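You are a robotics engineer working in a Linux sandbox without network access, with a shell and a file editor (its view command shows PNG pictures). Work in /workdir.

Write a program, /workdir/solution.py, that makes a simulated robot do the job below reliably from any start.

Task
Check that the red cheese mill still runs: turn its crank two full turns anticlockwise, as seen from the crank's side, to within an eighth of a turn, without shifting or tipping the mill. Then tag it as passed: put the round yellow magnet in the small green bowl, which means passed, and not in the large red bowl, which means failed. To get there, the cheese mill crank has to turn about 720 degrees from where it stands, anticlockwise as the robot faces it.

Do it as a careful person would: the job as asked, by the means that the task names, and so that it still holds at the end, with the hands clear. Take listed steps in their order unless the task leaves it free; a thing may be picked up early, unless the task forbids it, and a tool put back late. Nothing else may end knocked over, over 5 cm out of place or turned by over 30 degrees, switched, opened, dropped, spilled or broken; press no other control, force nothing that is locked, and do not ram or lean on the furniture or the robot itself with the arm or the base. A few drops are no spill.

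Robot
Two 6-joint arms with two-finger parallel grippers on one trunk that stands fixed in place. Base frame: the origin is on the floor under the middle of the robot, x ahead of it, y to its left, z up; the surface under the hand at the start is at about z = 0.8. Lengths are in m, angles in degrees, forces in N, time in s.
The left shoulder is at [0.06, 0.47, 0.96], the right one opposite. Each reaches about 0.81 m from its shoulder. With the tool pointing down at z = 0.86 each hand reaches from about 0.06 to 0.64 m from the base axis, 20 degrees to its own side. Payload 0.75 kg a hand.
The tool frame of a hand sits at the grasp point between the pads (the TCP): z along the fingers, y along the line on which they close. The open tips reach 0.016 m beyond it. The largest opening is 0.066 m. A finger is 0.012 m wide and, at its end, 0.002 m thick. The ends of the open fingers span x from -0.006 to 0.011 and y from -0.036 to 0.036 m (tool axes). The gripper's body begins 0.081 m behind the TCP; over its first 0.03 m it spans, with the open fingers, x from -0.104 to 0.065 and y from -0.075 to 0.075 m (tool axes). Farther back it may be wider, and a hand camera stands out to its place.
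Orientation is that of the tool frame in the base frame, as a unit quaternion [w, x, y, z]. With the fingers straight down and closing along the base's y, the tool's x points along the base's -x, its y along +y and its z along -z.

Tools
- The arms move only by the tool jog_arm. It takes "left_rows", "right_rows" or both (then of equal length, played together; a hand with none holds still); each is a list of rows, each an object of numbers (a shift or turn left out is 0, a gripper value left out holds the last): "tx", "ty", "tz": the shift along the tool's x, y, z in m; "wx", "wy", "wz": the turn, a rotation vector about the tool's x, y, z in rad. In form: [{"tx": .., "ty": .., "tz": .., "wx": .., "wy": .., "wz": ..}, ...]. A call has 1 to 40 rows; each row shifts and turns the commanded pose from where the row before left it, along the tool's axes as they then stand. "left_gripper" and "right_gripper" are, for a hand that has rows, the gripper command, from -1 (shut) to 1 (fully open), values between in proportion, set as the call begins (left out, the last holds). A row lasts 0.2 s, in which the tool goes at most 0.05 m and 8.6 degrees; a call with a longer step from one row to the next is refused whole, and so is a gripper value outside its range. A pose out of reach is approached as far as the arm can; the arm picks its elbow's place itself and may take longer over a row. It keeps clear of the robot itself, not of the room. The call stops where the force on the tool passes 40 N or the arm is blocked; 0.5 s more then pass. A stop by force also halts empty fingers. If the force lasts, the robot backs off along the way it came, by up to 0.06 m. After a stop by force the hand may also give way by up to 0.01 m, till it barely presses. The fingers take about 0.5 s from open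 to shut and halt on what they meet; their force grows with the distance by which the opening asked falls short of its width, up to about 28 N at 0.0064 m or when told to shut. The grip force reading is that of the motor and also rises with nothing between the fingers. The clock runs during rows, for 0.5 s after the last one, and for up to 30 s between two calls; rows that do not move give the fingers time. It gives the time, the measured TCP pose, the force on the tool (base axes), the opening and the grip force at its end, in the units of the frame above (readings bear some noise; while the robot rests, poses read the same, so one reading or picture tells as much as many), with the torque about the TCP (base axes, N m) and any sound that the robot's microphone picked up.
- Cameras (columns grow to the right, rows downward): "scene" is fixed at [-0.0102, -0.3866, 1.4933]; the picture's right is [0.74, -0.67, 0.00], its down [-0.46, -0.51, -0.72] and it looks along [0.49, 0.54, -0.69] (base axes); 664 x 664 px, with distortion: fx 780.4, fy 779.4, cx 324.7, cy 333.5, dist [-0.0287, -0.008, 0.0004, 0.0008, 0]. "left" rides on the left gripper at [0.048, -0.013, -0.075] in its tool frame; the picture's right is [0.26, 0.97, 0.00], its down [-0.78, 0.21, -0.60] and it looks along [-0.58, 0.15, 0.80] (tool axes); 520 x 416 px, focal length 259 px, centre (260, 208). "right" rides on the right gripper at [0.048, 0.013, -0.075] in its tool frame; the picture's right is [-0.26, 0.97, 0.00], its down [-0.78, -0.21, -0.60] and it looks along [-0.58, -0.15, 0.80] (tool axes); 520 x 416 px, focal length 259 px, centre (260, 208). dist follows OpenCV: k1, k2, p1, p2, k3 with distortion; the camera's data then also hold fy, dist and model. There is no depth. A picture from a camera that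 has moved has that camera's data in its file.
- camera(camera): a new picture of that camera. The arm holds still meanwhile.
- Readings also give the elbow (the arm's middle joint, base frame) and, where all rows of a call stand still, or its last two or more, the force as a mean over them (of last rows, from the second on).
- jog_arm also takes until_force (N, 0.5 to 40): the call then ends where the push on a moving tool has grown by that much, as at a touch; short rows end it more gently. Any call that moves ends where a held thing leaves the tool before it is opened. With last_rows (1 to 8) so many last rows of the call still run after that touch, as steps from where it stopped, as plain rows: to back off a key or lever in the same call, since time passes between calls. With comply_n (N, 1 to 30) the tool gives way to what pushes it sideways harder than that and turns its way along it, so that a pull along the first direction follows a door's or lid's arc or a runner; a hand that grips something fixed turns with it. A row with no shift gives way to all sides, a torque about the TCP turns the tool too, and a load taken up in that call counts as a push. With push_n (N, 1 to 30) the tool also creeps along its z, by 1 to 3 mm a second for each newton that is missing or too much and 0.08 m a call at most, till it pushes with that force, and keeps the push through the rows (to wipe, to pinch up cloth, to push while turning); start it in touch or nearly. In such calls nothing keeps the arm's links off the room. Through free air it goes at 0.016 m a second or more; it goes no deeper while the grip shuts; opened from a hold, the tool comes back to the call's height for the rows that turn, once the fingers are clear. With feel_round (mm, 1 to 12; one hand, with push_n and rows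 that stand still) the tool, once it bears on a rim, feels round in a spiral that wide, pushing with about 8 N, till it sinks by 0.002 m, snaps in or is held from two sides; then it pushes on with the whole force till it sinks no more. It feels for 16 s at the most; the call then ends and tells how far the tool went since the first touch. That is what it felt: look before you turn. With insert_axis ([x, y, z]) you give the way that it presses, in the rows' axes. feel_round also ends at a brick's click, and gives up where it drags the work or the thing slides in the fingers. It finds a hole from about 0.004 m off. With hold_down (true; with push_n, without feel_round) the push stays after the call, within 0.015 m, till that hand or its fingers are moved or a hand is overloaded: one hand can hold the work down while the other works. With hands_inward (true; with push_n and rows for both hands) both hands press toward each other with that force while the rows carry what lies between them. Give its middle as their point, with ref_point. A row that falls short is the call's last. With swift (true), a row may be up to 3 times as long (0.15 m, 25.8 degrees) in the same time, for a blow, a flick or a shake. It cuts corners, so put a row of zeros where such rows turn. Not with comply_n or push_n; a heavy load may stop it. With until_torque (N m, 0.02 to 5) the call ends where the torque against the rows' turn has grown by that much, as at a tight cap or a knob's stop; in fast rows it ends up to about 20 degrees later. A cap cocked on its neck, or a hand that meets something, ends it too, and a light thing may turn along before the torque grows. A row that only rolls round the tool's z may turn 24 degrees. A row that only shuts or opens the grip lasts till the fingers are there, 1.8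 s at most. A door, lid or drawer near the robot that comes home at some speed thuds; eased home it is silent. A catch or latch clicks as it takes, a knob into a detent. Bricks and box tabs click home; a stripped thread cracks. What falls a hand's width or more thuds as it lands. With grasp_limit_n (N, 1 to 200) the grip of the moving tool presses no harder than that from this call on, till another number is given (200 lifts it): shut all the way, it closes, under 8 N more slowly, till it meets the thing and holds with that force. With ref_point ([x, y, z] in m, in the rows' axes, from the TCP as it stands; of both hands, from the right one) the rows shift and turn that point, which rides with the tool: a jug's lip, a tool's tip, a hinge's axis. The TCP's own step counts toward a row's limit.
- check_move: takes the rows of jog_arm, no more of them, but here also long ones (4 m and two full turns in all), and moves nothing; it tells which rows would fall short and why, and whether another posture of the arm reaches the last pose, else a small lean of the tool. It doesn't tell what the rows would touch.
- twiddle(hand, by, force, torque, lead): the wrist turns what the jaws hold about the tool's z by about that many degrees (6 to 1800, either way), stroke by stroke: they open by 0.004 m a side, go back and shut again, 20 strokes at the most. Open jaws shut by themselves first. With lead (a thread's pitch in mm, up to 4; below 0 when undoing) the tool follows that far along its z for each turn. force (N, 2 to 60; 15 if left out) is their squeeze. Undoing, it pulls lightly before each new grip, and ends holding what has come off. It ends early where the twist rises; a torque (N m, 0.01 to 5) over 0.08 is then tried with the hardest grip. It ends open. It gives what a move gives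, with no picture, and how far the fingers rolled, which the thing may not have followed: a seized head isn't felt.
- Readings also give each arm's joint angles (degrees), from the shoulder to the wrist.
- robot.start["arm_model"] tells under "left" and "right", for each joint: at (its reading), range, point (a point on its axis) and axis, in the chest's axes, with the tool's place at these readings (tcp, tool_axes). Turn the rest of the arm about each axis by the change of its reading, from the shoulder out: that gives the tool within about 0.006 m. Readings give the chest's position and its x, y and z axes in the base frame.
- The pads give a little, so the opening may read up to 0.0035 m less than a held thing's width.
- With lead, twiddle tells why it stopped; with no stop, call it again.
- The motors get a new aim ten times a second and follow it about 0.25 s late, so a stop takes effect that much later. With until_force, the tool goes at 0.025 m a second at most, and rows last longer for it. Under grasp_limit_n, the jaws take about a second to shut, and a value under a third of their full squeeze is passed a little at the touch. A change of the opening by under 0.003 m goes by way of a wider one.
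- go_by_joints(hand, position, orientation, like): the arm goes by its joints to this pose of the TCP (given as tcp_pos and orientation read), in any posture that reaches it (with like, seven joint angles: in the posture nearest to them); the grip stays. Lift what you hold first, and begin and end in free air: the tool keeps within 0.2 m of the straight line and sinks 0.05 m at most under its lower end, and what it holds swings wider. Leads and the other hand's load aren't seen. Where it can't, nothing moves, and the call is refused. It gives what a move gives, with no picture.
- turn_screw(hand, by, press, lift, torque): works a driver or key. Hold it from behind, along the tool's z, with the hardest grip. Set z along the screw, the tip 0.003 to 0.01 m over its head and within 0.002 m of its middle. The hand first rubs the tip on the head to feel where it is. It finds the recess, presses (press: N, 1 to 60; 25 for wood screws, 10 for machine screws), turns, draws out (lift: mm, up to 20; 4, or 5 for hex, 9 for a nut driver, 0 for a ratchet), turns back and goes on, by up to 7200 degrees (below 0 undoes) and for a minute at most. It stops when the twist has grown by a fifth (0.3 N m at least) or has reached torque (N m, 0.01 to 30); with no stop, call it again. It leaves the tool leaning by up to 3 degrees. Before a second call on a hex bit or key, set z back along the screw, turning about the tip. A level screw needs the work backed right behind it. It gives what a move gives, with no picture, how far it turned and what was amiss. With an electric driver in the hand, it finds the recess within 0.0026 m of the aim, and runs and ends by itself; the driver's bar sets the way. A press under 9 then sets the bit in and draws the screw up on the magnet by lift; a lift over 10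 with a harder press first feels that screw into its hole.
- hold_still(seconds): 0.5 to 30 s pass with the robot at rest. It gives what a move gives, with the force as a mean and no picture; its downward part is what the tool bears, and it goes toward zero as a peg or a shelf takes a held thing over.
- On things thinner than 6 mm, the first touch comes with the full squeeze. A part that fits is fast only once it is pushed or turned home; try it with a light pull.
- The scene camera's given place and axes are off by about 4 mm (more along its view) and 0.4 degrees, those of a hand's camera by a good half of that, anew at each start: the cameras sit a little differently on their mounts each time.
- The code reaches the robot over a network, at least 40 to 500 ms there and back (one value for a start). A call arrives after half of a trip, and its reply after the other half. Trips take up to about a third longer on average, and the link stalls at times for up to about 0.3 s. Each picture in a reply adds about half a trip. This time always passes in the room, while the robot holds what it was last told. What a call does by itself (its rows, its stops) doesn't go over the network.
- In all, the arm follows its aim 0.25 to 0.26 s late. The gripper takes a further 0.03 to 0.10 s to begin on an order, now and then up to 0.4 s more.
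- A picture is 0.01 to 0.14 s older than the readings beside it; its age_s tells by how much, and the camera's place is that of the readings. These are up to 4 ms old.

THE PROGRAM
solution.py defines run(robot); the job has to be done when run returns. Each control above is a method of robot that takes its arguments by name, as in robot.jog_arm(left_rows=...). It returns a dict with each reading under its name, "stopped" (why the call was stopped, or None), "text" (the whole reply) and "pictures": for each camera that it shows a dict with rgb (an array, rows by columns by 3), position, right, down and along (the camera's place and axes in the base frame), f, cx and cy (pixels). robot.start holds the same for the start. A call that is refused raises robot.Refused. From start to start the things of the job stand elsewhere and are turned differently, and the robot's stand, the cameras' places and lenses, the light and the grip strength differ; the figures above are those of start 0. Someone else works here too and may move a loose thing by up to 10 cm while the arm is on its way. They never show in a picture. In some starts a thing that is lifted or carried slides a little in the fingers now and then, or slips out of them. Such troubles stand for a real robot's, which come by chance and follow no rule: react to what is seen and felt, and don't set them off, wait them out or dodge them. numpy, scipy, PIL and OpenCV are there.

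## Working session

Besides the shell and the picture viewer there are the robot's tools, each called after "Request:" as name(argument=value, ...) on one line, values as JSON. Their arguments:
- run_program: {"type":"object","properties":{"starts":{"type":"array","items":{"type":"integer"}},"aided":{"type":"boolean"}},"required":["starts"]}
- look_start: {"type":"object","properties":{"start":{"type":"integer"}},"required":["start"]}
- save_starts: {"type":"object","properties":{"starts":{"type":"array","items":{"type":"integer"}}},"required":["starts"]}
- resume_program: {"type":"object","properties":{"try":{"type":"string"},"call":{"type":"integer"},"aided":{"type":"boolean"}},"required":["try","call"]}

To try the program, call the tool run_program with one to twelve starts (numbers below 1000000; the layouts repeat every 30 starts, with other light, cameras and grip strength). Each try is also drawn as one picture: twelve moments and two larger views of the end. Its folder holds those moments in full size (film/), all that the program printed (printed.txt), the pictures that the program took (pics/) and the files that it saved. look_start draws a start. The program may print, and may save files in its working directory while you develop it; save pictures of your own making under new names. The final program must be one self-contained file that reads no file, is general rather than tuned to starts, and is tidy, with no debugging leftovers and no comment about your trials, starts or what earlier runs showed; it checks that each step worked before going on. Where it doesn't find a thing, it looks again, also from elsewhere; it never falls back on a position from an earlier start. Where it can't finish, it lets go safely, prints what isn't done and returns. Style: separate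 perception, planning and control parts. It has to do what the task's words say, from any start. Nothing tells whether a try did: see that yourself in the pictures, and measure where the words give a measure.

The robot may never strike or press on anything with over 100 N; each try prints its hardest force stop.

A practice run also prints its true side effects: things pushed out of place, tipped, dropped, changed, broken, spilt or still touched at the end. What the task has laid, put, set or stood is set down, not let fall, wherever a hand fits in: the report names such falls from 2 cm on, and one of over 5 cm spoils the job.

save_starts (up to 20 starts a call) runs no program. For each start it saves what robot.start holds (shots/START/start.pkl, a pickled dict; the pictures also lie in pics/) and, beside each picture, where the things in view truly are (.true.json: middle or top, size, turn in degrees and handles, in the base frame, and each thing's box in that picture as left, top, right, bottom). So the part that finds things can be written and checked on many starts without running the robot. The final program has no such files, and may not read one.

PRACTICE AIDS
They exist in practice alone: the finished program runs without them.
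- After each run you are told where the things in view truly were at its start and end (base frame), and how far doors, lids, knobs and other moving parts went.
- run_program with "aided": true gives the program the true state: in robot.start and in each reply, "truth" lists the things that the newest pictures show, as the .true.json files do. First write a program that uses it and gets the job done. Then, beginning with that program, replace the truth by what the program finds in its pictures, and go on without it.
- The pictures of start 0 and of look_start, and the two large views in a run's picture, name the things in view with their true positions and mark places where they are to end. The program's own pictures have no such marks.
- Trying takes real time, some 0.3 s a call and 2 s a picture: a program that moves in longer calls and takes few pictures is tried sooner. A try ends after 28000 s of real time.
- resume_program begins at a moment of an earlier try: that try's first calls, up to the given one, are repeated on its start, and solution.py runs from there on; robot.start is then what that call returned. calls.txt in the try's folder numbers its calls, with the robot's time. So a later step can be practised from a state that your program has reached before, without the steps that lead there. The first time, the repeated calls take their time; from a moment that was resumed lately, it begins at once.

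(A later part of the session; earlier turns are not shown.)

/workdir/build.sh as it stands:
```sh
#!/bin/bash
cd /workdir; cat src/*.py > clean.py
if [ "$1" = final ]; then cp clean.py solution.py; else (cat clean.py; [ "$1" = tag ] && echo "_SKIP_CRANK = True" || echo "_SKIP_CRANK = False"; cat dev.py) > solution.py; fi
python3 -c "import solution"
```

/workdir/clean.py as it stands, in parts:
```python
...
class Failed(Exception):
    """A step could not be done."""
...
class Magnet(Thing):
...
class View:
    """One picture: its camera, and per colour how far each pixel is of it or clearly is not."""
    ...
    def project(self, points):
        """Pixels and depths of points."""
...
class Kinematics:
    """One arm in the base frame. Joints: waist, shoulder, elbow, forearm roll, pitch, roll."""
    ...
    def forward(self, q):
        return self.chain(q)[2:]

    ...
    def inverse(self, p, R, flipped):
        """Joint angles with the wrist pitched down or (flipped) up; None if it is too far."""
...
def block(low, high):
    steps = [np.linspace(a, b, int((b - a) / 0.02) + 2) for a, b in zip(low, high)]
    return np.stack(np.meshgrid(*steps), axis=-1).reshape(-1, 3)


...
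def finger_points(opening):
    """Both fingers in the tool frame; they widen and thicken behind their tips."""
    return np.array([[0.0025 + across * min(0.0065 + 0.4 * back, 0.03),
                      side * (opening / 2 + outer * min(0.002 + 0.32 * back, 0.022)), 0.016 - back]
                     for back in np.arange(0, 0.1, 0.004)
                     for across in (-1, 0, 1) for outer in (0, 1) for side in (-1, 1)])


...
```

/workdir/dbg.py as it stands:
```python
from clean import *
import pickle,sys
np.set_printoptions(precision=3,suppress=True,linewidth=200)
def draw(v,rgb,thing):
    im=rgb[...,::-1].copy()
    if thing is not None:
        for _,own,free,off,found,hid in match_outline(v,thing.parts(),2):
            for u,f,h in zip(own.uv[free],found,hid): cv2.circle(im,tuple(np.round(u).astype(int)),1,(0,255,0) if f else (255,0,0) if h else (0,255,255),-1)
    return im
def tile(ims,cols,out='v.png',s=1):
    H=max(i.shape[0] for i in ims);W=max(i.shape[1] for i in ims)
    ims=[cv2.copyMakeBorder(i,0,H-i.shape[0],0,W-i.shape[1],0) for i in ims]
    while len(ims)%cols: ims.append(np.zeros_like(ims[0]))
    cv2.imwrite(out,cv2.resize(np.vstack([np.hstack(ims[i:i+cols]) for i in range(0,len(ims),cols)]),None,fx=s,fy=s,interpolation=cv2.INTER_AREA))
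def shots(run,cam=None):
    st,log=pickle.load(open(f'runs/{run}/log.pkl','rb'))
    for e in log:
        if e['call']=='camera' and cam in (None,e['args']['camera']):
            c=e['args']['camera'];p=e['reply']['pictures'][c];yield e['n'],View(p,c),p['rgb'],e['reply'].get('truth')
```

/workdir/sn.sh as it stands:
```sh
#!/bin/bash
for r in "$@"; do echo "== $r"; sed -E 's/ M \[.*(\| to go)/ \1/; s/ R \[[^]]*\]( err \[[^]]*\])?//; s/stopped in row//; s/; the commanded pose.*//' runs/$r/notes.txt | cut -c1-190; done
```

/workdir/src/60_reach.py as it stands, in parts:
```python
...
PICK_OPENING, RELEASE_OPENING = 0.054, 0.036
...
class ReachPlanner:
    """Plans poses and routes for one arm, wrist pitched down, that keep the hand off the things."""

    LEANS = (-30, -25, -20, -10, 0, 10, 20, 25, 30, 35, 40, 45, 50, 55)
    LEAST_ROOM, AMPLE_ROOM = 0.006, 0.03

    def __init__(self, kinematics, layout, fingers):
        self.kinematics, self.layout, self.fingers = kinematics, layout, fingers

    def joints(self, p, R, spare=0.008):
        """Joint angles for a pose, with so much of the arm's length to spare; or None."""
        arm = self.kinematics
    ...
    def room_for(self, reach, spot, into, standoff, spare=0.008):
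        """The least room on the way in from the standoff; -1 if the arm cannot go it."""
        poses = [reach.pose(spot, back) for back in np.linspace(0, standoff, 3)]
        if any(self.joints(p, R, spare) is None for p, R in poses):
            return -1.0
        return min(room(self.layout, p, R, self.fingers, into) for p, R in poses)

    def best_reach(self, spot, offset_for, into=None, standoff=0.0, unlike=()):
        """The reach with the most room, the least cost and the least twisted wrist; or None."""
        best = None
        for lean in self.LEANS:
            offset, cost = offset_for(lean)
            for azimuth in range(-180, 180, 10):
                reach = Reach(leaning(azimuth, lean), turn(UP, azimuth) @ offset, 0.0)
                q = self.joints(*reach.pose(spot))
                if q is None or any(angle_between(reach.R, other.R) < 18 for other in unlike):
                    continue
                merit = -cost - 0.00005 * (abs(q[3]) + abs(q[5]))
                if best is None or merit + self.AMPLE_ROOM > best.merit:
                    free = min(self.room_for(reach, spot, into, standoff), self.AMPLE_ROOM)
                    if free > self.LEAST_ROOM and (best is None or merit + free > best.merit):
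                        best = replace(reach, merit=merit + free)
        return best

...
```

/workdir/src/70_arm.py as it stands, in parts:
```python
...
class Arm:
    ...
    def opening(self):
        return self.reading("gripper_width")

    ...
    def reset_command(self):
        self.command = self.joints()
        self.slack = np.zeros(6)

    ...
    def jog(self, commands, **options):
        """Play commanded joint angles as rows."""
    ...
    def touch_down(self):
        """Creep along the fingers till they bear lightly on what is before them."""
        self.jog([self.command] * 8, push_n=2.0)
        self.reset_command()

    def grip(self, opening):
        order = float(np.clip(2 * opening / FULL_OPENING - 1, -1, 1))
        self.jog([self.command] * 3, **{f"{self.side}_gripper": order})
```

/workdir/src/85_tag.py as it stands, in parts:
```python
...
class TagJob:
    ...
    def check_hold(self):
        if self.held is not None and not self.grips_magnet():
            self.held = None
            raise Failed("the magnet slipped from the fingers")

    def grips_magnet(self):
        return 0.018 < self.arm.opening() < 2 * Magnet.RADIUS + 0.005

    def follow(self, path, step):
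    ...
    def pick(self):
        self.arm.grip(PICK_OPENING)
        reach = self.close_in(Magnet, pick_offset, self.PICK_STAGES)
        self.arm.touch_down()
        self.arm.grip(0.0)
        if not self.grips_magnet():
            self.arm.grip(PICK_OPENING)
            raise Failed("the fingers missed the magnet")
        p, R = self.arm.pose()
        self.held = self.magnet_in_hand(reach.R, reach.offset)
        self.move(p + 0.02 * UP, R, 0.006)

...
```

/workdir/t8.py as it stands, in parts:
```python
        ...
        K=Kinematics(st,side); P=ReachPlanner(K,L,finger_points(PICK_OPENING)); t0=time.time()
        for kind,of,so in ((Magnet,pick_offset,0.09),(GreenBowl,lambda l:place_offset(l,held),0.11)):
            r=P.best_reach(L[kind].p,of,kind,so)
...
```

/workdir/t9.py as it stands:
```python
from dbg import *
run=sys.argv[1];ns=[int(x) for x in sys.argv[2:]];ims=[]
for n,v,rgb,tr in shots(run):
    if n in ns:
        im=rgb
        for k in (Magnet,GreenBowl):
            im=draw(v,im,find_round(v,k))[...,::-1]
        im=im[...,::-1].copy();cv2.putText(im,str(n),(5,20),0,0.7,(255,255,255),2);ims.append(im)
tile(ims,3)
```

```bash
cd /workdir; ./sn.sh 013_start11 | cut -c1-170; ./sn.sh 013_start3 013_start14 | grep -v ' exp ' | cut -c1-150
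```

```text
== 013_start11
#5 t=12 exp 0 seen 3.9 true -0.0 knob [ 34.  92. 187.] wrist [-160.  -77.  114.] roll -53 ([0.51, 0.194], 180.0, 0)
#7 t=16 exp 4 seen 2.1 true -0.0 knob [-45.  -2.  71.] wrist [-80.  17. -21.] roll -14 ([0.51, 0.194], 180.0, 0)
#9 t=17 exp 2 seen 1.7 true -0.0 knob [-18.  -8.  60.] wrist [-64.   9.  -8.] roll -22 ([0.51, 0.194], 180.0, 0)
#11 t=19 exp 2 seen 1.3 true -0.0 knob [-5. -3. 42.] wrist [-42.   5.  -1.] roll -25 ([0.51, 0.194], 180.0, 0)
#13 t=21 exp 1 seen 0.7 true -0.0 knob [ 3. -5. -1.] wrist [ 2.  5. -2.] roll -27 ([0.51, 0.194], 180.0, 0)
#15 t=25 exp 31 seen 25.0 true 27.4 knob [ 1. 21. -3.] wrist [ 3. 10. -7.] roll 11 ([0.51, 0.194], -180.0, 0)
#17 t=27 exp 55 seen 55.7 true 57.8 knob [-0. 21. -1.] wrist [ 3.  9. -6.] roll 38 ([0.51, 0.193], -180.0, 0)
#19 t=30 exp 86 seen 86.6 true 86.3 knob [-4. 22. -1.] wrist [ 4.  7. -2.] roll 69 ([0.51, 0.193], -180.0, 0)
#21 t=32 exp 117 seen 114.6 true 115.1 knob [-5. 22. -2.] wrist [ 4.  5. -4.] roll 97 ([0.51, 0.193], -180.0, 0)
#23 t=34 exp 145 seen 141.7 true 142.3 knob [-7. 23. -2.] wrist [ 4.  5. -2.] roll 123 ([0.51, 0.194], 180.0, 0)
#25 t=38 exp 172 seen 168.5 true 168.5 knob [-8. 23. -3.] wrist [ 3.  4. -2.] roll 150 ([0.51, 0.194], 180.0, 0)
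#27 t=41 exp 199 seen 194.9 true 196.9 knob [-7. 22. -3.] wrist [ 3. -2. -1.] roll 172 ([0.51, 0.194], 180.0, 0)
#30 t=45 exp 195 seen 195.2 true 197.4 knob [-28.  16.  52.] wrist [-55. -15.   8.] roll 171 ([0.51, 0.194], 180.0, 0)
#34 t=65 exp 195 seen 194.9 true 197.4 knob [-25.  -8.  65.] wrist [-68.  -1.   5.] roll -171 ([0.51, 0.194], 180.0, 0)
#36 t=67 exp 195 seen 195.6 true 197.4 knob [-18.  -4.  45.] wrist [-45.   0.  -2.] roll -170 ([0.51, 0.194], 180.0, 0)
#38 t=70 exp 196 seen 195.4 true 197.4 knob [-5.  6.  3.] wrist [-1.  4. -5.] roll -170 ([0.51, 0.194], 180.0, 0)
#40 t=73 exp 225 seen 222.8 true 222.9 knob [-5. 23.  0.] wrist [-1. 10. -5.] roll -158 ([0.51, 0.194], 180.0, 0)
#42 t=76 exp 253 seen 254.8 true 253.1 knob [-1. 21. -2.] wrist [ -0.  12. -10.] roll -132 ([0.51, 0.194], 180.0, 0)
#44 t=78 exp 285 seen 284.1 true 283.8 knob [ 2. 20. -2.] wrist [-0. 10. -5.] roll -102 ([0.51, 0.194], 180.0, 0)
#46 t=81 exp 314 seen 315.8 true 315.2 knob [ 2. 21. -3.] wrist [ 0.  8. -7.] roll -72 ([0.51, 0.194], 180.0, 0)
#48 t=83 exp 346 seen 345.9 true 345.3 knob [ 4. 20. -2.] wrist [ 0.  8. -6.] roll -38 ([0.51, 0.194], 180.0, 0)
#50 t=86 exp 376 seen 376.2 true 375.9 knob [ 3. 19. -1.] wrist [ 1. 10. -5.] roll -3 ([0.51, 0.194], 180.0, 0)
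#52 t=89 exp 406 seen 402.1 true 405.6 knob [ 0. 21.  2.] wrist [ -0.  15. -11.] roll 29 ([0.51, 0.194], 180.0, 0)
#54 t=91 exp 432 seen 435.7 true 436.7 knob [-2. 21.  4.] wrist [-1. 12. -7.] roll 57 ([0.51, 0.194], 180.0, 0)
#56 t=93 exp 466 seen 472.6 true 464.9 knob [-7. 25.  7.] wrist [-2. 22. 15.] roll 89 ([0.51, 0.194], 180.0, 0)
#58 t=96 exp 473 seen 466.4 true 465.0 knob [ 0.  8. -3.] wrist [  4.  -8. -17.] roll 91 ([0.51, 0.194], 180.0, 0)
#60 t=99 exp 496 seen 488.7 true 489.9 knob [-7. 22.  0.] wrist [  4. -12. -25.] roll 114 ([0.51, 0.194], 180.0, 0)
#62 t=101 exp 489 seen 489.4 true 490.1 knob [-4. 12. -0.] wrist [ 0. -3.  1.] roll 107 ([0.51, 0.194], 180.0, 0)
#64 t=104 exp 519 seen 520.3 true 520.3 knob [-4. 21. -1.] wrist [ 0. -1.  2.] roll 135 ([0.51, 0.194], 180.0, 0)
#66 t=106 exp 550 seen 548.8 true 549.1 knob [-8. 23. -2.] wrist [ 0. -0.  3.] roll 165 ([0.51, 0.194], 180.0, 0)
#68 t=108 exp 559 seen 555.3 true 557.2 knob [-9. 24. -1.] wrist [-1. -5.  5.] roll 171 ([0.51, 0.194], 180.0, 0)
#71 t=112 exp 555 seen 555.8 true 557.4 knob [-32.  20.  53.] wrist [-58. -15.  14.] roll 171 ([0.51, 0.194], 180.0, 0)
#75 t=132 exp 556 seen 555.5 true 557.4 knob [-22.  -5.  67.] wrist [-70.   0.   4.] roll -170 ([0.51, 0.194], 180.0, 0)
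#77 t=134 exp 555 seen 555.2 true 557.4 knob [-17.  -1.  46.] wrist [-47.   0.  -1.] roll -170 ([0.51, 0.194], 180.0, 0)
#79 t=137 exp 555 seen 553.7 true 557.4 knob [-4.  7.  3.] wrist [-1.  2. -5.] roll -170 ([0.51, 0.194], 180.0, 0)
#81 t=140 exp 584 seen 583.4 true 583.3 knob [-6. 22. -0.] wrist [-1. 12. -6.] roll -159 ([0.51, 0.194], 180.0, 0)
#83 t=143 exp 613 seen 614.8 true 613.6 knob [-1. 21. -2.] wrist [  0.  13. -10.] roll -131 ([0.51, 0.194], 180.0, 0)
#85 t=146 exp 645 seen 645.1 true 645.0 knob [ 2. 20. -3.] wrist [ 0. 10. -6.] roll -101 ([0.51, 0.194], 180.0, 0)
#87 t=148 exp 675 seen 676.5 true 675.8 knob [ 2. 20. -4.] wrist [ 1. 10. -7.] roll -71 ([0.51, 0.194], 180.0, 0)
#89 t=151 exp 707 seen 708.0 true 706.9 knob [ 3. 19. -3.] wrist [ 1.  9. -7.] roll -37 ([0.51, 0.194], 180.0, 0)
#91 t=153 exp 724 seen 726.1 true 725.6 knob [ 4. 19. -2.] wrist [ 1. 10. -6.] roll -16 ([0.51, 0.193], 180.0, 0)
#94 t=158 exp 726 seen 725.4 true 725.6 knob [-11.  30.  60.] wrist [-63.  13.  -6.] roll -15 ([0.51, 0.193], 180.0, 0)
#96 t=161 exp 725 seen 722.7 true 725.6 knob [ 39.  89. 184.] wrist [-167.  -41.  101.] roll -52 ([0.51, 0.193], 180.0, 0)
#99 t=168 scene GreenBowl,Magnet,MillBody,RedBowl off [0. 0. 0.] w 0.0662 M [ 0.288 -0.075] err [-2. 10.] G [0.531 0.046] err [ 3. 11.] 
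  reach R Magnet az 60 lean 0 merit 30 room 61 cost 0
  reach R GreenBowl az 10 lean -55 merit -16 room 27 cost 30
  reach L Magnet az -70 lean -10 merit 28 room 70 cost 1
  reach L GreenBowl az -170 lean 30 merit -13 room 8 cost 21
  #101 grip 0.054 -> 0.0542 [0.2004 0.2985 1.093 ] [0.0, -1.1, -5.1]
  reach L Magnet az -70 lean -10 merit 28 room 70 cost 1
#103 t=180 left Magnet,RedBowl off [-10. -12.  -0.] w 0.0542 | to go tool [ -7. -15.  92.] dz -89 F [-9.8, 24.1, -3.0] z 0.9067 
#105 t=181 left Magnet,RedBowl off [-10. -11.  -3.] w 0.0542 | to go tool [ 3.  0. 92.] dz -91 F [-9.5, 26.6, -3.2] z 0.9062 
#107 t=185 left Magnet off [-3. -9. -2.] w 0.0542 | to go tool [ 1.  7. 35.] dz -34 F [1.7, -5.4, 5.4] z 0.8504 
#109 t=187 left Magnet off [-2. -9. -1.] w 0.0542 | to go tool [-2. -1. 34.] dz -33 F [-6.7, 14.4, -2.0] z 0.8495 
#111 t=189 left Magnet off [ 0. -9. -1.] w 0.0542 | to go tool [-0.  3. 10.] dz -10 F [-10.1, 23.9, 1.6] z 0.8265 
  #112 touch [ 0.2861 -0.0851  0.8181] [-9.8, 26.8, 7.5] 
  #113 grip 0.0 -> 0.0358 [ 0.2842 -0.0863  0.8181] [-5.7, 11.5, 11.4]
  #114 grip 0.054 -> 0.0534 [ 0.2806 -0.089   0.8182] [1.0, -9.7, 13.0]
  FAILED the fingers missed the magnet
  #116 grip 0.066 -> 0.0657 [0.1996 0.3033 1.0912] [6.6, -10.2, 8.2]
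#117 t=207 scene GreenBowl,Magnet,MillBody,RedBowl off [ 0. -9. -1.] w 0.0657 M [ 0.285 -0.075] err [-2. 11.] G [0.531 0.045] err [ 3. 10.] 
  reach R Magnet az 60 lean 0 merit 30 room 63 cost 0
  reach R GreenBowl az 10 lean -55 merit -16 room 27 cost 30
  reach L Magnet az -70 lean -10 merit 28 room 72 cost 1
  reach L GreenBowl az -170 lean 30 merit -14 room 7 cost 21
  #118 grip 0.054 -> 0.0536 [0.1993 0.3035 1.091 ] [6.6, -6.7, 3.6]
  reach L Magnet az -70 lean -10 merit 28 room 72 cost 1
#120 t=217 left Magnet,RedBowl off [ -9. -12.  -3.] w 0.0536 | to go tool [ 1. -6. 87.] dz -85 F [-9.9, 24.8, -2.1] z 0.9001 
#122 t=220 left Magnet off [-2. -8. -2.] w 0.0536 | to go tool [-1. 10. 25.] dz -24 F [-5.7, 15.4, 2.8] z 0.8406 
#124 t=222 left Magnet off [-0. -8. -1.] w 0.0536 | to go tool [-7.  4. 16.] dz -14 F [11.3, -30.7, -3.3] z 0.8313 
#126 t=224 left Magnet off [-3. -9. -0.] w 0.0536 | to go tool [ 1. -3. 35.] dz -35 F [3.4, -9.9, -6.2] z 0.8521 
#128 t=227 left Magnet off [-1. -8. -1.] w 0.0536 | to go tool [ 8.  2. 19.] dz -20 F [-6.6, 17.0, 2.0] z 0.8366 
#130 t=228 left Magnet off [ 0. -8. -1.] w 0.0536 | to go tool [ 1.  1. 12.] dz -12 F [-7.4, 17.8, 1.4] z 0.8287 
  #131 touch [ 0.2844 -0.0824  0.8178] [-8.9, 21.0, 5.8] 
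  #132 grip 0.0 -> 0.0401 [ 0.2862 -0.0826  0.8179] [-4.5, 9.8, 10.5]
  #133 grip 0.054 -> 0.0537 [ 0.2823 -0.0852  0.8177] [-6.9, 10.2, 8.1]
  FAILED the fingers missed the magnet
  #135 grip 0.066 -> 0.0659 [0.199  0.3039 1.0913] [6.2, -4.9, 4.8]
#136 t=246 scene GreenBowl,Magnet,MillBody,RedBowl off [ 0. -8. -1.] w 0.0659 M [ 0.285 -0.075] err [-2. 11.] G [0.531 0.046] err [ 3. 11.] 
  reach R Magnet az 60 lean 0 merit 30 room 63 cost 0
  reach R GreenBowl az 10 lean -55 merit -16 room 27 cost 30
  reach L Magnet az -70 lean -10 merit 28 room 72 cost 1
  reach L GreenBowl az -170 lean 30 merit -14 room 7 cost 21
  #137 grip 0.054 -> 0.0542 [0.1984 0.304  1.0911] [1.9, -5.8, -0.1]
  reach L Magnet az -70 lean -10 merit 28 room 72 cost 1
#139 t=257 left Magnet,RedBowl off [ -9. -11.  -3.] w 0.0542 | to go tool [ 2. -3. 89.] dz -88 F [-5.6, 15.5, 0.4] z 0.9034 
#141 t=260 left Magnet off [-2. -8. -2.] w 0.0542 | to go tool [-2. 10. 28.] dz -28 F [-5.9, 17.0, 2.7] z 0.8434 
#143 t=262 left Magnet off [-1. -9. -1.] w 0.0542 | to go tool [-3.  3. 23.] dz -22 F [9.6, -25.7, -1.8] z 0.8385 
#145 t=264 left Magnet off [-2. -9. -1.] w 0.0542 | to go tool [-0. -1. 30.] dz -30 F [0.2, -0.6, -8.4] z 0.8471 
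#147 t=266 left Magnet off [-1. -8. -1.] w 0.0542 | to go tool [ 6.  3. 20.] dz -21 F [-9.8, 24.4, 0.7] z 0.8374 
#149 t=268 left Magnet off [ 0. -8. -1.] w 0.0542 | to go tool [ 2.  1. 10.] dz -10 F [1.1, -5.4, 5.9] z 0.827 
  #150 touch [ 0.2844 -0.0838  0.8178] [-12.5, 29.4, 7.8] 
  #151 grip 0.0 -> 0.0356 [ 0.2843 -0.0841  0.8183] [-10.8, 19.8, 8.3]
  #152 grip 0.054 -> 0.0535 [ 0.2802 -0.0867  0.818 ] [-10.6, 19.4, 7.7]
  FAILED the fingers missed the magnet
  #154 grip 0.066 -> 0.0661 [0.2036 0.3009 1.0933] [4.2, -7.8, 4.5]
#155 t=286 scene GreenBowl,Magnet,MillBody,RedBowl off [ 0. -8. -1.] w 0.0661 M [ 0.285 -0.075] err [-2. 11.] G [0.531 0.046] err [ 3. 11.] 
  reach R Magnet az 60 lean 0 merit 30 room 63 cost 0
  reach R GreenBowl az 10 lean -55 merit -16 room 27 cost 30
  reach L Magnet az -70 lean -10 merit 28 room 72 cost 1
  reach L GreenBowl az -170 lean 30 merit -14 room 7 cost 21
  #156 grip 0.054 -> 0.0543 [0.2034 0.3014 1.0931] [5.2, -7.8, 4.9]
  reach L Magnet az -70 lean -10 merit 28 room 72 cost 1
#158 t=297 left Magnet,RedBowl off [ -8. -12.  -2.] w 0.0543 | to go tool [-4. -6. 80.] dz -79 F [-9.3, 26.0, -1.8] z 0.8943 
#160 t=300 left Magnet off [-2. -8. -2.] w 0.0543 | to go tool [-1. 11. 23.] dz -22 F [0.9, -1.4, 5.2] z 0.8382 
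#162 t=302 left Magnet off [ 0. -9. -2.] w 0.0543 | to go tool [-10.   5.  12.] dz -10 F [11.4, -28.9, -3.2] z 0.8269 
#164 t=304 left Magnet off [-3. -9. -1.] w 0.0543 | to go tool [-0. -1. 32.] dz -31 F [-1.0, 2.3, -8.5] z 0.8484 
#166 t=306 left Magnet off [-0. -8. -1.] w 0.0543 | to go tool [ 1.  2. 15.] dz -15 F [-4.6, 16.7, 2.5] z 0.8327 
  #167 touch [ 0.2825 -0.0854  0.8185] [-10.2, 26.1, 4.2] 
  #168 grip 0.0 -> 0.033 [ 0.2829 -0.0858  0.8188] [-6.8, 16.0, 5.9]
  reach L GreenBowl az -170 lean 30 merit -16 room 7 cost 20
#171 t=322 left GreenBowl off [-11.  -6. -15.] w 0.0283 | to go tool [-16.  -5.  92.] dz -87 F [-18.2, 22.8, -2.3] z 0.9093 
#173 t=324 left GreenBowl off [-10.  -3. -15.] w 0.0283 | to go tool [ 5. -3. 75.] dz -62 F [20.2, -26.3, -2.1] z 0.8842 
#175 t=326 left GreenBowl off [ -8.  -2. -14.] w 0.0283 | to go tool [-2.  0. 62.] dz -55 F [-15.7, 19.8, 1.1] z 0.8774 
  #177 grip 0.036 -> 0.0361 [0.5307 0.0409 0.8277] [-15.6, 18.7, 4.1]
#179 t=335 left GreenBowl,Magnet off [ -9.  -6. -15.] w 0.0362 | to go tool [ 4.  6. 73.] dz -61 F [18.1, -24.3, -3.8] z 0.883 TAGGED
  #181 grip 0.066 -> 0.0657 [0.196  0.3101 1.0974] [9.2, -8.0, 6.1]
cpu 48.071173656
== 013_start3
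#97 t=191 scene GreenBowl,Magnet,MillBody,RedBowl off [0. 0. 0.] w 0.0659 M [ 0.43  -0.081] err [-6.  2.] G [ 0.601 -0.105] err [-6.  1.] 
  reach R Magnet az 40 lean 0 merit 30 room 42 cost 0
  reach R GreenBowl az -180 lean 30 merit -0 room 22 cost 21
  reach L Magnet az -60 lean -25 merit 26 room 38 cost 4
  no reach GreenBowl
  #98 grip 0.054 -> 0.054 [ 0.1949 -0.3338  1.1011] [1.0, -0.4, -0.7]
  reach R Magnet az 40 lean 0 merit 30 room 42 cost 0
#100 t=202 right Magnet off [ 6.  4. -0.] w 0.054 | to go tool [-8. -1. 89.] dz -89 F [-15.4, -16.0, -1.4] z 0.905 
#102 t=206 right GreenBowl off [ 6.  4. -0.] w 0.054 M [ 0.43  -0.081] err [-100.   15.] G [ 0.601 -0.105] err [-6.  1.] 
#103 t=206 scene GreenBowl,MillBody off [ 6.  4. -0.] w 0.054 M [ 0.43  -0.081] err [-100.   15.] G [ 0.602 -0.105] err [-5.  1.] 
  reach R None az 30 lean -20 merit 29 room 46 cost 7
#105 t=212 right GreenBowl,Magnet off [ 6.  4. -0.] w 0.054 M [ 0.527 -0.089] err [-3.  7.] G [ 0.602 -0.105] err [-5.  1.] 
  reach R Magnet az -10 lean -25 merit 21 room 29 cost 4
#107 t=217 right GreenBowl,Magnet off [ 6. -7. -7.] w 0.054 | to go tool [  3.  -9. 100.] dz -92 F [-8.8, -11.9, 1.2] z 0.9043 
#109 t=221 right GreenBowl,Magnet off [ 7. -9. -5.] w 0.054 | to go tool [-4. -1. 32.] dz -27 F [-3.9, -2.6, 5.6] z 0.8415 
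#111 t=224 right GreenBowl,Magnet off [ 8. -9. -3.] w 0.054 | to go tool [1. 1. 9.] dz -8 F [-13.3, -13.6, 3.4] z 0.8243 
  #112 touch [ 0.53   -0.0958  0.8187] [-16.9, -15.2, 7.3] 
  #113 grip 0.0 -> 0.0283 [ 0.5322 -0.0955  0.8181] [1.9, 3.1, 6.4]
  reach R GreenBowl az -180 lean 30 merit 1 room 21 cost 22
#116 t=239 right GreenBowl off [ 2.  1. -4.] w 0.0283 | to go tool [-11. -14.  82.] dz -76 F [-16.7, -13.5, 0.4] z 0.9067 
#118 t=242 right GreenBowl off [ 1. -0. -3.] w 0.0283 | to go tool [-2.  0. 79.] dz -70 F [-18.3, -17.8, -0.8] z 0.9004 
#120 t=244 right GreenBowl off [ 2. -1. -3.] w 0.0283 | to go tool [-1.  1. 61.] dz -53 F [-14.4, -11.4, 2.3] z 0.8847 
  #122 grip 0.036 -> 0.0364 [ 0.6097 -0.106   0.8313] [-17.9, -14.6, 3.4]
#124 t=255 right GreenBowl off [ 1.  3. -3.] w 0.0364 | to go tool [ 5. -5. 70.] dz -58 F [20.1, 17.3, -3.8] z 0.8894 TAGGED
  #126 grip 0.066 -> 0.0659 [ 0.1926 -0.337   1.1006] [3.4, 4.8, 1.2]
cpu 27.484963151000002
== 013_start14
#97 t=174 scene GreenBowl,Magnet,MillBody,RedBowl off [0. 0. 0.] w 0.0658 M [ 0.495 -0.139] err [8. 1.] G [ 0.688 -0.155] err [ 7. -0.] 
  reach R Magnet az 40 lean 0 merit 30 room 54 cost 0
  reach R GreenBowl az -10 lean -55 merit -18 room 25 cost 30
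  no reach Magnet
  no reach GreenBowl
  #98 grip 0.054 -> 0.054 [ 0.1946 -0.3332  1.1013] [3.1, 0.1, 3.5]
  reach R Magnet az 40 lean 0 merit 30 room 54 cost 0
#100 t=184 right GreenBowl,Magnet off [-6. -2. -1.] w 0.054 | to go tool [ 5.  3. 85.] dz -85 F [-21.3, -15.7, -1.9] z 0.9018 
#102 t=187 right GreenBowl,Magnet off [-5. -1. -3.] w 0.054 | to go tool [-2.  1. 32.] dz -32 F [5.3, 4.1, 4.4] z 0.8451 
#104 t=189 right Magnet off [-4. -1. -5.] w 0.054 | to go tool [-2. -1.  5.] dz -5 F [4.7, 2.6, 5.2] z 0.8175 
  #105 touch [ 0.4909 -0.1399  0.8157] [-2.0, -1.8, 7.3] 
  #106 grip 0.0 -> 0.0286 [ 0.4897 -0.1379  0.8156] [11.7, 8.2, 9.7]
  reach R GreenBowl az -10 lean -55 merit -19 room 22 cost 34
#109 t=200 right GreenBowl off [ 1. -6. -3.] w 0.0286 | to go tool [-2. -3. 86.] dz -48 F [-16.6, -12.9, 2.7] z 0.9003 
#111 t=202 right GreenBowl off [ 1. -7. -3.] w 0.0286 | to go tool [ 1. -1. 59.] dz -34 F [-18.5, -14.7, 3.3] z 0.8871 
  #113 grip 0.036 -> 0.0365 [ 0.6934 -0.1638  0.8518] [-11.4, -8.5, 1.8]
#115 t=212 right GreenBowl off [ 1. -7. -3.] w 0.0365 | to go tool [-4. -2. 77.] dz -41 F [19.4, 16.0, -5.5] z 0.8935 
  #117 grip 0.066 -> 0.0658 [ 0.1948 -0.3341  1.1047] [-0.4, 1.3, 0.7]
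#118 t=221 scene GreenBowl,Magnet,MillBody,RedBowl off [ 1. -7. -3.] w 0.0658 M [ 0.694 -0.147] err [12.  4.] G [ 0.688 -0.155] err [ 7. -0.] TAGGED
  #120 grip 0.066 -> 0.0658 [ 0.1972 -0.3328  1.1013] [-4.8, -3.9, -8.8]
cpu 23.171663968999997
```

View /workdir/runs/013_start11/film.png

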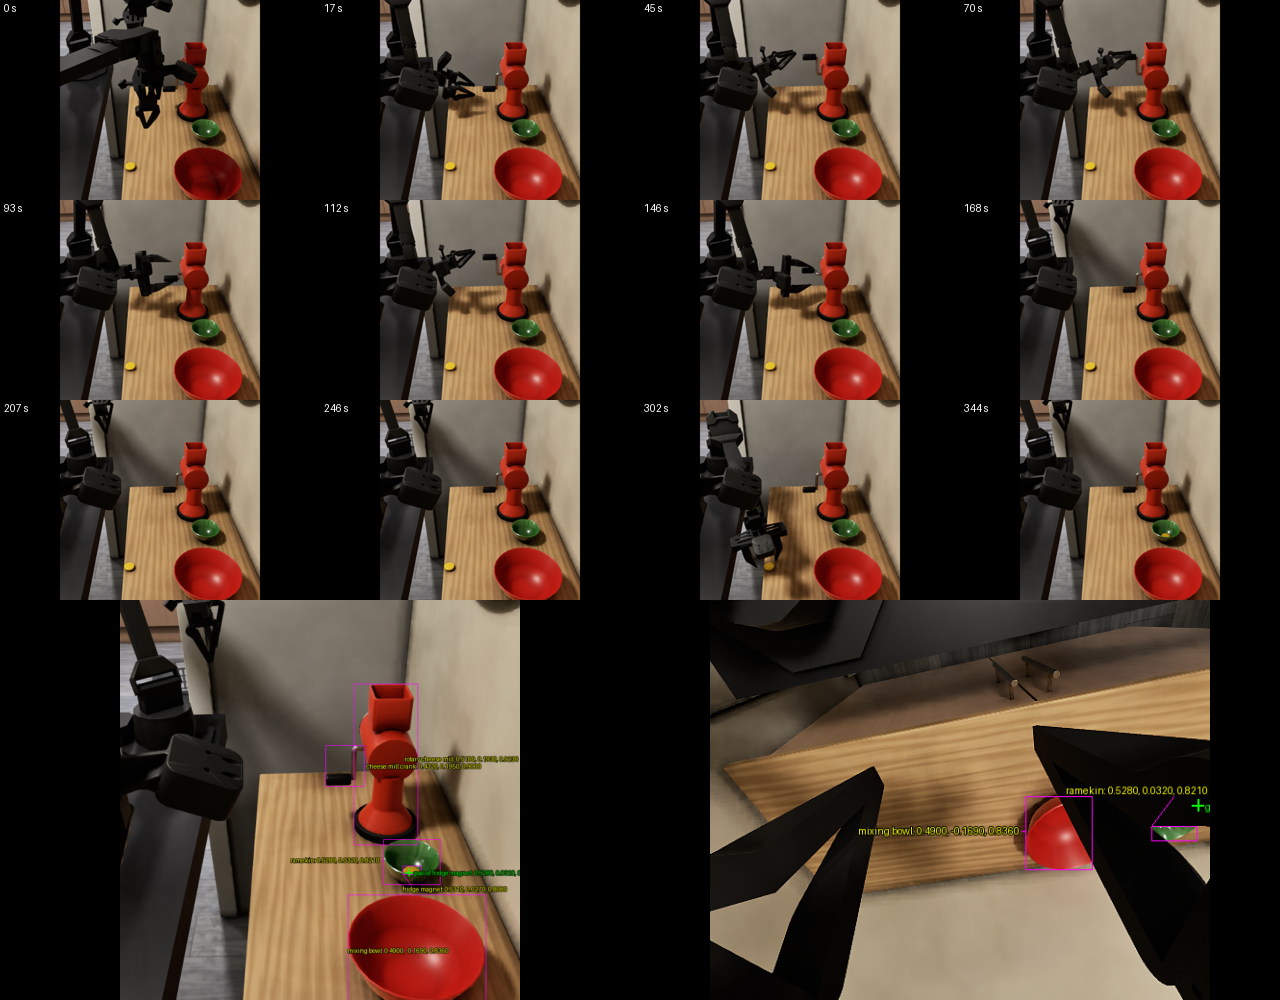

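```bash
cd /workdir; python3 t9.py 013_start11 111 130 166; cat > t11.py <<'E'
from dbg import *
run,side,a,b=sys.argv[1],sys.argv[2],int(sys.argv[3]),int(sys.argv[4])
st,log=pickle.load(open(f'runs/{run}/log.pkl','rb'))
K=Kinematics(st,side)
def pose(r):
    w,x,y,z=r[f'{side}_orientation'];return np.array(r[f'{side}_tcp_pos']),Rotation.from_quat([x,y,z,w]).as_matrix()
p,R=pose(st);last=st;qc0=None
for e in log:
    r=e['reply']
    if f'{side}_tcp_pos' not in r: continue
    for row in e['args'].get(f'{side}_rows',[]):
        p=p+R@[row[k] for k in('tx','ty','tz')];R=R@Rotation.from_rotvec([row[k] for k in('wx','wy','wz')]).as_matrix()
    if e['call']=='go_by_joints' and e['args']['hand']==side:
        w,x,y,z=e['args']['orientation'];p,R=np.array(e['args']['position']),Rotation.from_quat([x,y,z,w]).as_matrix()
    fl=r[f'{side}_joint angles'][5]<0
    qc=K.inverse(p,R,fl);q=K.inverse(*pose(r),fl)
    if a<=e['n']<=b and qc is not None: print(e['n'],len(e['args'].get(f'{side}_rows',[])),'q',q.round(1),'dq',(q-q0).round(1),'dcmd',(qc-qc0).round(1),'lag',(qc-q).round(2),r[f'{side}_wrist_force'])
    if r['stopped'] or 'push_n' in e['args']: p,R=pose(r)
    q0,qc0=q,qc
E
python3 t11.py 013_start11 left 100 131
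```

```text
100 0 q [ 50.6 -24.6 107.9   0.2  98.3  50.3] dq [-0.1 -0.1 -0.2 -0.   0.1  0.1] dcmd [0. 0. 0. 0. 0. 0.] lag [-0.17 -1.17 -0.54 -0.16  0.1   0.15] [2.4, -3.1, -4.1]
101 3 q [ 50.5 -24.6 107.9   0.2  98.4  50.3] dq [-0.1 -0.  -0.  -0.   0.1  0.1] dcmd [0. 0. 0. 0. 0. 0.] lag [-0.03 -1.14 -0.51 -0.15  0.03  0.07] [0.0, -1.1, -5.1]
102 22 q [66.8 41.6 56.3  0.5 72.3 -3. ] dq [ 16.4  66.2 -51.6   0.3 -26.1 -53.3] dcmd [ 16.5  66.8 -51.7   0.6 -26.6 -53.6] lag [ 0.13 -0.54 -0.64  0.12 -0.42 -0.2 ] [-9.8, 24.1, -3.0]
104 3 q [68.4 43.7 52.6  0.5 73.6 -1.7] dq [ 1.5  2.1 -3.7 -0.   1.3  1.2] dcmd [ 1.6  2.  -3.6 -0.6  1.7  1.7] lag [ 0.2  -0.63 -0.53 -0.49 -0.04  0.31] [-9.5, 26.6, -3.2]
106 12 q [68.4 48.5 54.5  0.3 66.7 -1.9] dq [ 0.   4.8  1.9 -0.1 -6.9 -0.1] dcmd [ 0.   5.   2.5 -0.2 -7.   0. ] lag [ 0.21 -0.35  0.   -0.53 -0.19  0.46] [1.7, -5.4, 5.4]
108 2 q [67.6 48.4 54.8  0.3 67.1 -2.4] dq [-0.8 -0.1  0.3 -0.   0.5 -0.6] dcmd [-1.2 -0.6 -0.5  0.5  0.7 -1.1] lag [-0.14 -0.88 -0.81  0.02  0.06 -0.07] [-6.7, 14.4, -2.0]
110 4 q [67.6 51.4 53.5  0.6 65.1 -2.6] dq [ 0.   3.  -1.3  0.3 -2.1 -0.1] dcmd [ 0.4  3.6 -1.3  0.1 -2.6 -0.1] lag [ 0.24 -0.32 -0.79 -0.11 -0.47 -0.02] [-10.1, 23.9, 1.6]
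112 8 q [67.6 52.7 52.7  0.6 64.5 -2.6] dq [-0.   1.3 -0.9  0.  -0.6 -0. ] dcmd [0. 0. 0. 0. 0. 0.] lag [ 0.24 -1.64  0.09 -0.16  0.13  0.01] [-9.8, 26.8, 7.5]
113 3 q [68.2 52.8 52.6 -0.5 64.4 -4.4] dq [ 0.5  0.  -0.  -1.1 -0.1 -1.8] dcmd [-0.2  1.6 -0.1  0.2 -0.1 -0. ] lag [-0.54 -0.03  0.04  1.1   0.08  1.79] [-5.7, 11.5, 11.4]
114 3 q [68.3 52.8 52.5  0.4 64.2 -2.3] dq [ 0.1  0.1 -0.1  0.9 -0.2  2.1] dcmd [0. 0. 0. 0. 0. 0.] lag [-0.69 -0.11  0.19  0.19  0.27 -0.34] [1.0, -9.7, 13.0]
115 28 q [ 49.4 -26.7 109.7   0.6  96.5  49.7] dq [-18.9 -79.6  57.2   0.2  32.3  52. ] dcmd [-17.8 -79.5  55.2  -0.4  33.7  53.1] lag [ 0.36  0.   -1.86 -0.42  1.65  0.81] [6.7, -10.4, 8.2]
116 3 q [ 49.4 -26.9 109.9   0.6  96.3  49.7] dq [-0.  -0.2  0.2 -0.  -0.2 -0. ] dcmd [0. 0. 0. 0. 0. 0.] lag [ 0.38  0.2  -2.1  -0.4   1.85  0.83] [6.6, -10.2, 8.2]
118 3 q [ 49.4 -26.9 110.    0.6  96.4  49.7] dq [0.  0.  0.  0.  0.1 0. ] dcmd [0. 0. 0. 0. 0. 0.] lag [ 0.36  0.16 -2.11 -0.42  1.74  0.82] [6.6, -6.7, 3.6]
119 23 q [68.2 44.1 52.9 -0.2 73.3 -1.6] dq [ 18.8  71.  -57.   -0.8 -23.1 -51.3] dcmd [ 18.2  71.2 -56.8  -0.2 -23.4 -52.6] lag [-0.19  0.32 -1.84  0.17  1.4  -0.45] [-9.9, 24.8, -2.1]
121 9 q [68.9 50.  53.2  0.3 68.  -1.5] dq [ 0.7  5.9  0.3  0.4 -5.3  0.1] dcmd [ 0.9  5.   2.4  0.4 -6.5  0.6] lag [-0.04 -0.55  0.25  0.16  0.22  0.04] [-5.7, 15.4, 2.8]
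123 3 q [68.1 50.1 55.   0.4 66.4 -2.4] dq [-0.8  0.   1.8  0.1 -1.6 -0.9] dcmd [-1.2 -2.3  1.6  0.1 -1.1 -1.2] lag [-0.4  -2.84  0.12  0.21  0.76 -0.3 ] [11.3, -30.7, -3.3]
125 4 q [67.7 48.1 54.8  0.4 66.6 -2.8] dq [-0.4 -2.  -0.1  0.1  0.2 -0.4] dcmd [-0.4 -1.7 -1.5  0.1  0.9 -0.1] lag [-0.35 -2.55 -1.26  0.2   1.48 -0.05] [3.4, -9.9, -6.2]
127 6 q [68.  50.7 53.1  0.5 64.9 -2.3] dq [ 0.3  2.6 -1.8  0.  -1.7  0.4] dcmd [ 0.7  4.7 -1.  -0.4 -2.1  0.7] lag [-0.01 -0.43 -0.42 -0.2   1.1   0.26] [-6.6, 17.0, 2.0]
129 2 q [67.9 51.2 53.5  0.1 65.1 -2.2] dq [-0.2  0.5  0.5 -0.4  0.2  0.2] dcmd [-0.6  0.3  1.3 -0.1 -0.2  0. ] lag [-0.45 -0.61  0.39  0.06  0.67  0.08] [-7.4, 17.8, 1.4]
131 8 q [67.8 52.4 53.3  0.1 64.7 -1.9] dq [-0.   1.2 -0.2 -0.1 -0.4  0.3] dcmd [0. 0. 0. 0. 0. 0.] lag [-0.41 -1.81  0.62  0.13  1.06 -0.23] [-8.9, 21.0, 5.8]
```

View /workdir/v.png

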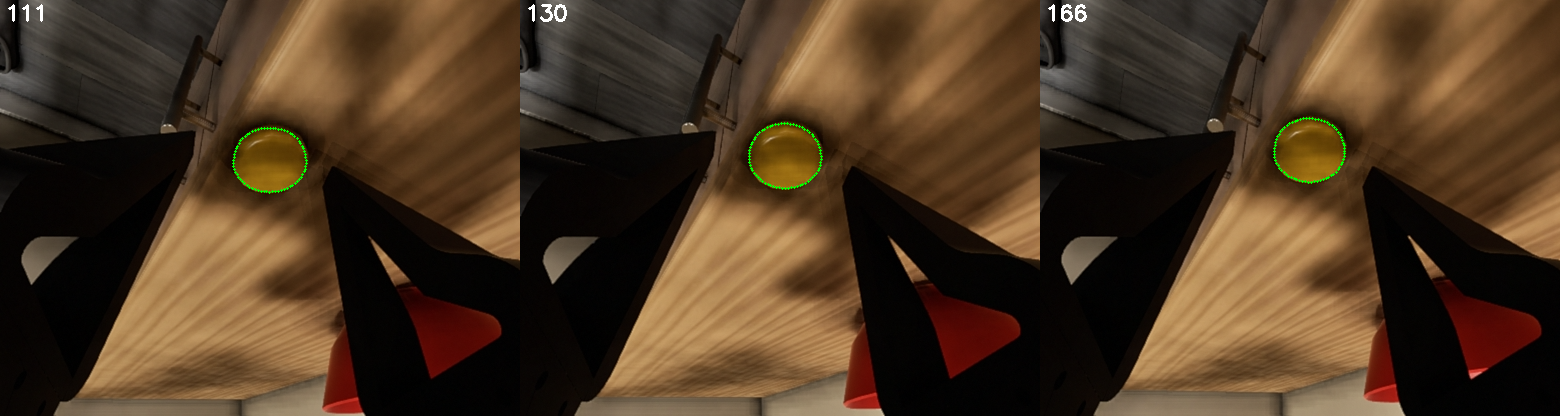

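```bash
cd /workdir; python3 - <<'E'
def sub(f,a,b):
    s=open(f).read(); assert a in s,(f,a); open(f,'w').write(s.replace(a,b))
sub('src/70_arm.py','''        self.jog([self.command] * 8, push_n=2.0)
        self.reset_command()
''','''        (p, R), before, slack = self.kinematics.forward(self.command), self.pose()[0], self.slack
        self.jog([self.command] * 8, push_n=2.0)
        self.command = self.kinematics.inverse(p + self.pose()[0] - before, R, self.command[4] < 0)
        self.slack = slack
''')
sub('src/60_reach.py','LEANS = (-30, -25, -20, -10, 0, 10, 20, 25, 30, 35, 40, 45, 50, 55)','LEANS = (0, 10, -10, 20, -20, 25, -25, 30, -30, 35, -35, 40, -40, 45, -45, 50, 55)')
sub('src/60_reach.py','''                merit = -cost - 0.00005 * (abs(q[3]) + abs(q[5]))
                if best is None or merit + self.AMPLE_ROOM > best.merit:
                    free = min(self.room_for(reach, spot, into, standoff), self.AMPLE_ROOM)
                    if free > self.LEAST_ROOM and (best is None or merit + free > best.merit):
                        best = replace(reach, merit=merit + free)
''','''                merit = -cost - 0.00004 * (abs(q[3]) + abs(q[5]))
                if into is Magnet:
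                    merit -= 0.015 * np.sin(np.radians(azimuth)) ** 2
                if best is None or merit > best.merit:
                    free = self.room_for(reach, spot, into, standoff)
                    merit -= max(self.AMPLE_ROOM - free, 0) ** 2 / self.AMPLE_ROOM * 1.5
                    if free > self.LEAST_ROOM and (best is None or merit > best.merit):
                        best = replace(reach, merit=merit)
''')
sub('src/60_reach.py','''        """The reach with the most room, the least cost and the least twisted wrist; or None."""''','''        """The reach with the most room, the least cost and the least twisted wrist; or None.

        At the magnet the fingers had best close along the counter, whose edge could catch one of them.
        """''')
sub('src/85_tag.py','''        if not self.grips_magnet():
            self.arm.grip(PICK_OPENING)
            raise Failed("the fingers missed the magnet")
''','')
sub('src/85_tag.py','''        if self.held is not None and not self.grips_magnet():
            self.held = None
            raise Failed("the magnet slipped from the fingers")

    def grips_magnet(self):
        return 0.018 < self.arm.opening() < 2 * Magnet.RADIUS + 0.005
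''','''        if self.held is not None and self.arm.opening() < 1.2 * Magnet.RADIUS:
            self.held = None
            raise Failed("the magnet is not in the fingers")
''')
E
sed -i 's/GreenBowl,lambda l:place_offset(l,held),0.11/GreenBowl,lambda l:place_offset(l,held),0.08/' t8.py
./build.sh; python3 t8.py | grep -v only; python3 - <<'E'
from dbg import *
for n,v,rgb,tr in shots('013_start14'):
    if n>=109: print(n,[t['centre'] for t in tr if 'magnet' in t['name']])
E
```

```text
 0 | r az  20 ln -0 m -3 rm 29 c 0 | r az 140 ln-20 m-13 rm 31 c 9 1.4s | l az -50 ln 50 m-28 rm 17 c 8 | l none                       0.3s
 1 | r az  -0 ln -0 m -1 rm 43 c 0 | r az  60 ln 10 m-11 rm 28 c10 1.1s | l none                       | l az -40 ln 55 m-39 rm 46 c36 0.5s
 2 | r az  -0 ln -0 m -2 rm 58 c 0 | r az  40 ln 10 m-10 rm 36 c10 0.9s | l az  -0 ln 10 m -5 rm 80 c 1 | l az 170 ln-35 m-26 rm 23 c17 0.6s
 3 | r az  -0 ln -0 m -2 rm 58 c 0 | r az-180 ln-30 m-23 rm 22 c14 0.7s | l az -20 ln 30 m -9 rm 52 c 4 | l none                       0.5s
 4 | r az  10 ln 25 m -6 rm 34 c 4 | r az-180 ln-30 m-22 rm 24 c14 1.4s | l none                       | l none                       0.3s
 5 | r az  10 ln 10 m -4 rm 59 c 1 | r az  40 ln 40 m-27 rm 31 c27 0.5s | l az -10 ln 10 m -4 rm 73 c 1 | l az -10 ln 55 m-43 rm 24 c36 0.6s
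 6 | r az  -0 ln -0 m -2 rm 44 c 0 | r az 160 ln-20 m-14 rm 46 c 9 1.3s | l az -60 ln 45 m-20 rm 26 c 7 | l az -40 ln 50 m-35 rm 39 c33 0.5s
 7 | r az  -0 ln -0 m -1 rm 92 c 0 | r az-180 ln-30 m-24 rm 22 c14 1.5s | l none                       | l none                       0.3s
 8 | r az  -0 ln -0 m -1 rm 28 c 0 | r az-180 ln-30 m-23 rm 22 c14 1.2s | l none                       | l none                       0.3s
 9 | r az  20 ln -0 m -2 rm 30 c 0 | r az  50 ln -0 m-10 rm 31 c 9 1.4s | l none                       | l none                       0.3s
10 | r az  -0 ln -0 m -1 rm 55 c 0 | r az-180 ln-25 m-18 rm 24 c10 2.1s | l none                       | l none                       0.5s
11 | r az  -0 ln -0 m -2 rm 29 c 0 | r az-160 ln-40 m-33 rm 19 c21 1.5s | l az -10 ln 10 m -5 rm 54 c 1 | l az-170 ln-35 m-34 rm 15 c17 1.1s
12 | r az  30 ln 35 m-17 rm 20 c 5 | r az  60 ln -0 m -9 rm 58 c 9 1.2s | l az-160 ln-30 m-13 rm 24 c 4 | l az -60 ln -0 m -9 rm 42 c 9 2.6s
13 | r az  -0 ln -0 m -2 rm 43 c 0 | r az  40 ln 10 m-10 rm 35 c10 1.0s | l az -50 ln 40 m-17 rm 35 c 6 | l az 150 ln-40 m-28 rm 29 c21 0.7s
14 | r az  -0 ln -0 m -1 rm 51 c 0 | r az-180 ln-40 m-36 rm 17 c21 0.8s | l none                       | l none                       0.3s
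15 | r az -10 ln -0 m -4 rm 25 c 0 | r az 170 ln-20 m-14 rm 28 c 9 1.0s | l az -30 ln 40 m-14 rm 35 c 6 | l az-180 ln-20 m-15 rm 35 c 9 0.6s
16 | r az  10 ln 20 m -5 rm 29 c 3 | r az  50 ln -0 m-10 rm 28 c 9 1.0s | l none                       | l az -50 ln 45 m-31 rm 45 c30 0.3s
17 | r az  10 ln 10 m -4 rm 62 c 1 | r az  40 ln 50 m-34 rm 26 c33 0.5s | l az -10 ln 10 m -4 rm 49 c 1 | l az  -0 ln 50 m-52 rm 13 c33 0.8s
18 | r az  -0 ln -0 m -2 rm 57 c 0 | r az  50 ln -0 m-10 rm 31 c 9 1.1s | l az -50 ln 40 m-17 rm 35 c 6 | l none                       0.3s
19 | r az  10 ln -0 m -2 rm 35 c 0 | r az  40 ln 40 m-27 rm 36 c27 0.9s | l none                       | l none                       0.3s
20 | r az  -0 ln -0 m -1 rm 86 c 0 | r az  40 ln -0 m -9 rm 52 c 9 0.9s | l none                       | l az 100 ln-30 m-20 rm 43 c14 0.4s
21 | r az  -0 ln -0 m -2 rm 31 c 0 | r az-160 ln-35 m-36 rm 15 c17 1.1s | l az -20 ln 35 m-11 rm 43 c 5 | l none                       0.6s
22 | r az  10 ln -0 m -2 rm 35 c 0 | r az-160 ln-25 m-18 rm 25 c10 0.8s | l az -40 ln 40 m-14 rm 35 c 6 | l az -30 ln 55 m-39 rm 46 c36 0.6s
23 | r az -10 ln 10 m -5 rm 27 c 1 | r az  20 ln 10 m-12 rm 28 c10 1.1s | l az -40 ln 45 m-17 rm 26 c 7 | l az 150 ln-20 m-16 rm 35 c 9 0.4s
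24 | r az -10 ln -0 m -3 rm 35 c 0 | r az  20 ln -0 m-10 rm 27 c 9 0.9s | l az -10 ln -0 m -2 rm 35 c 0 | l az 150 ln-25 m-16 rm 49 c10 0.9s
25 | r az  -0 ln -0 m -2 rm 40 c 0 | r az-180 ln-20 m-15 rm 55 c 9 0.9s | l az -30 ln 30 m-11 rm 50 c 4 | l az 160 ln-25 m-16 rm 51 c10 0.5s
26 | r az  -0 ln -0 m -2 rm 34 c 0 | r az  60 ln 10 m-13 rm 25 c10 0.8s | l az -20 ln 25 m -8 rm 59 c 4 | l az -40 ln 55 m-50 rm 15 c36 0.6s
27 | r az  -0 ln -0 m -2 rm 61 c 0 | r az-180 ln-25 m-16 rm 27 c10 1.1s | l az -20 ln 10 m -5 rm 81 c 1 | l az -40 ln 55 m-45 rm 18 c36 0.7s
28 | r az  -0 ln -0 m -2 rm 58 c 0 | r az  40 ln 10 m-10 rm 33 c10 1.1s | l az -10 ln 20 m -6 rm 67 c 3 | l az -40 ln 50 m-35 rm 39 c33 0.7s
29 | r az  -0 ln -0 m -1 rm 81 c 0 | r az-170 ln-20 m-15 rm 39 c 9 1.1s | l none                       | l none                       0.4s
109 [[0.63, -0.144, 0.891]]
111 [[0.652, -0.152, 0.878]]
115 [[0.682, -0.151, 0.808]]
118 [[0.682, -0.151, 0.808]]
```

```bash
cd /workdir; python3 - <<'E'
from dbg import *
ims=[]
for run,n0 in (('012_start3',16),('011_start1',26),('013_start3',103)):
    st,log=pickle.load(open(f'runs/{run}/log.pkl','rb'))
    for e in log:
        r=e['reply']
        if 'right_tcp_pos' in r: last=r
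        if e['n']==n0:
            pic=r['pictures']['scene'];v=View(pic,'scene');w,x,y,z=last['right_orientation'];R=Rotation.from_quat([x,y,z,w]).as_matrix();p=np.array(last['right_tcp_pos'])
            im=(255*(pic['rgb'][...,::-1]/255.)**0.5).astype(np.uint8).copy()
            c=v.project(p-0.08*R[:,2])[0]
            im=cv2.resize(cv2.getRectSubPix(im,(300,300),(float(c[0]),float(c[1]))),None,fx=1.7,fy=1.7)
            for lo,hi in (((-0.03, -0.075, -0.11), (0.03, 0.075, -0.08)),((-0.125, -0.025, -0.14), (-0.05, 0.025, -0.085)),((0.04, -0.025, -0.1), (0.065, 0.025, -0.075)),((-0.04, -0.045, -0.23), (0.04, 0.045, -0.11)),(None,None)):
                P=block(lo,hi) if lo else finger_points(last['right_gripper_width'])
                uv=(v.project(P@R.T+p)[0]-c+149.5)*1.7
                cv2.polylines(im,[cv2.convexHull(uv.astype(np.int32))],True,(0,255,255),1)
            ims.append(im)
tile(ims,3)
E
```

```text
(no output)
```

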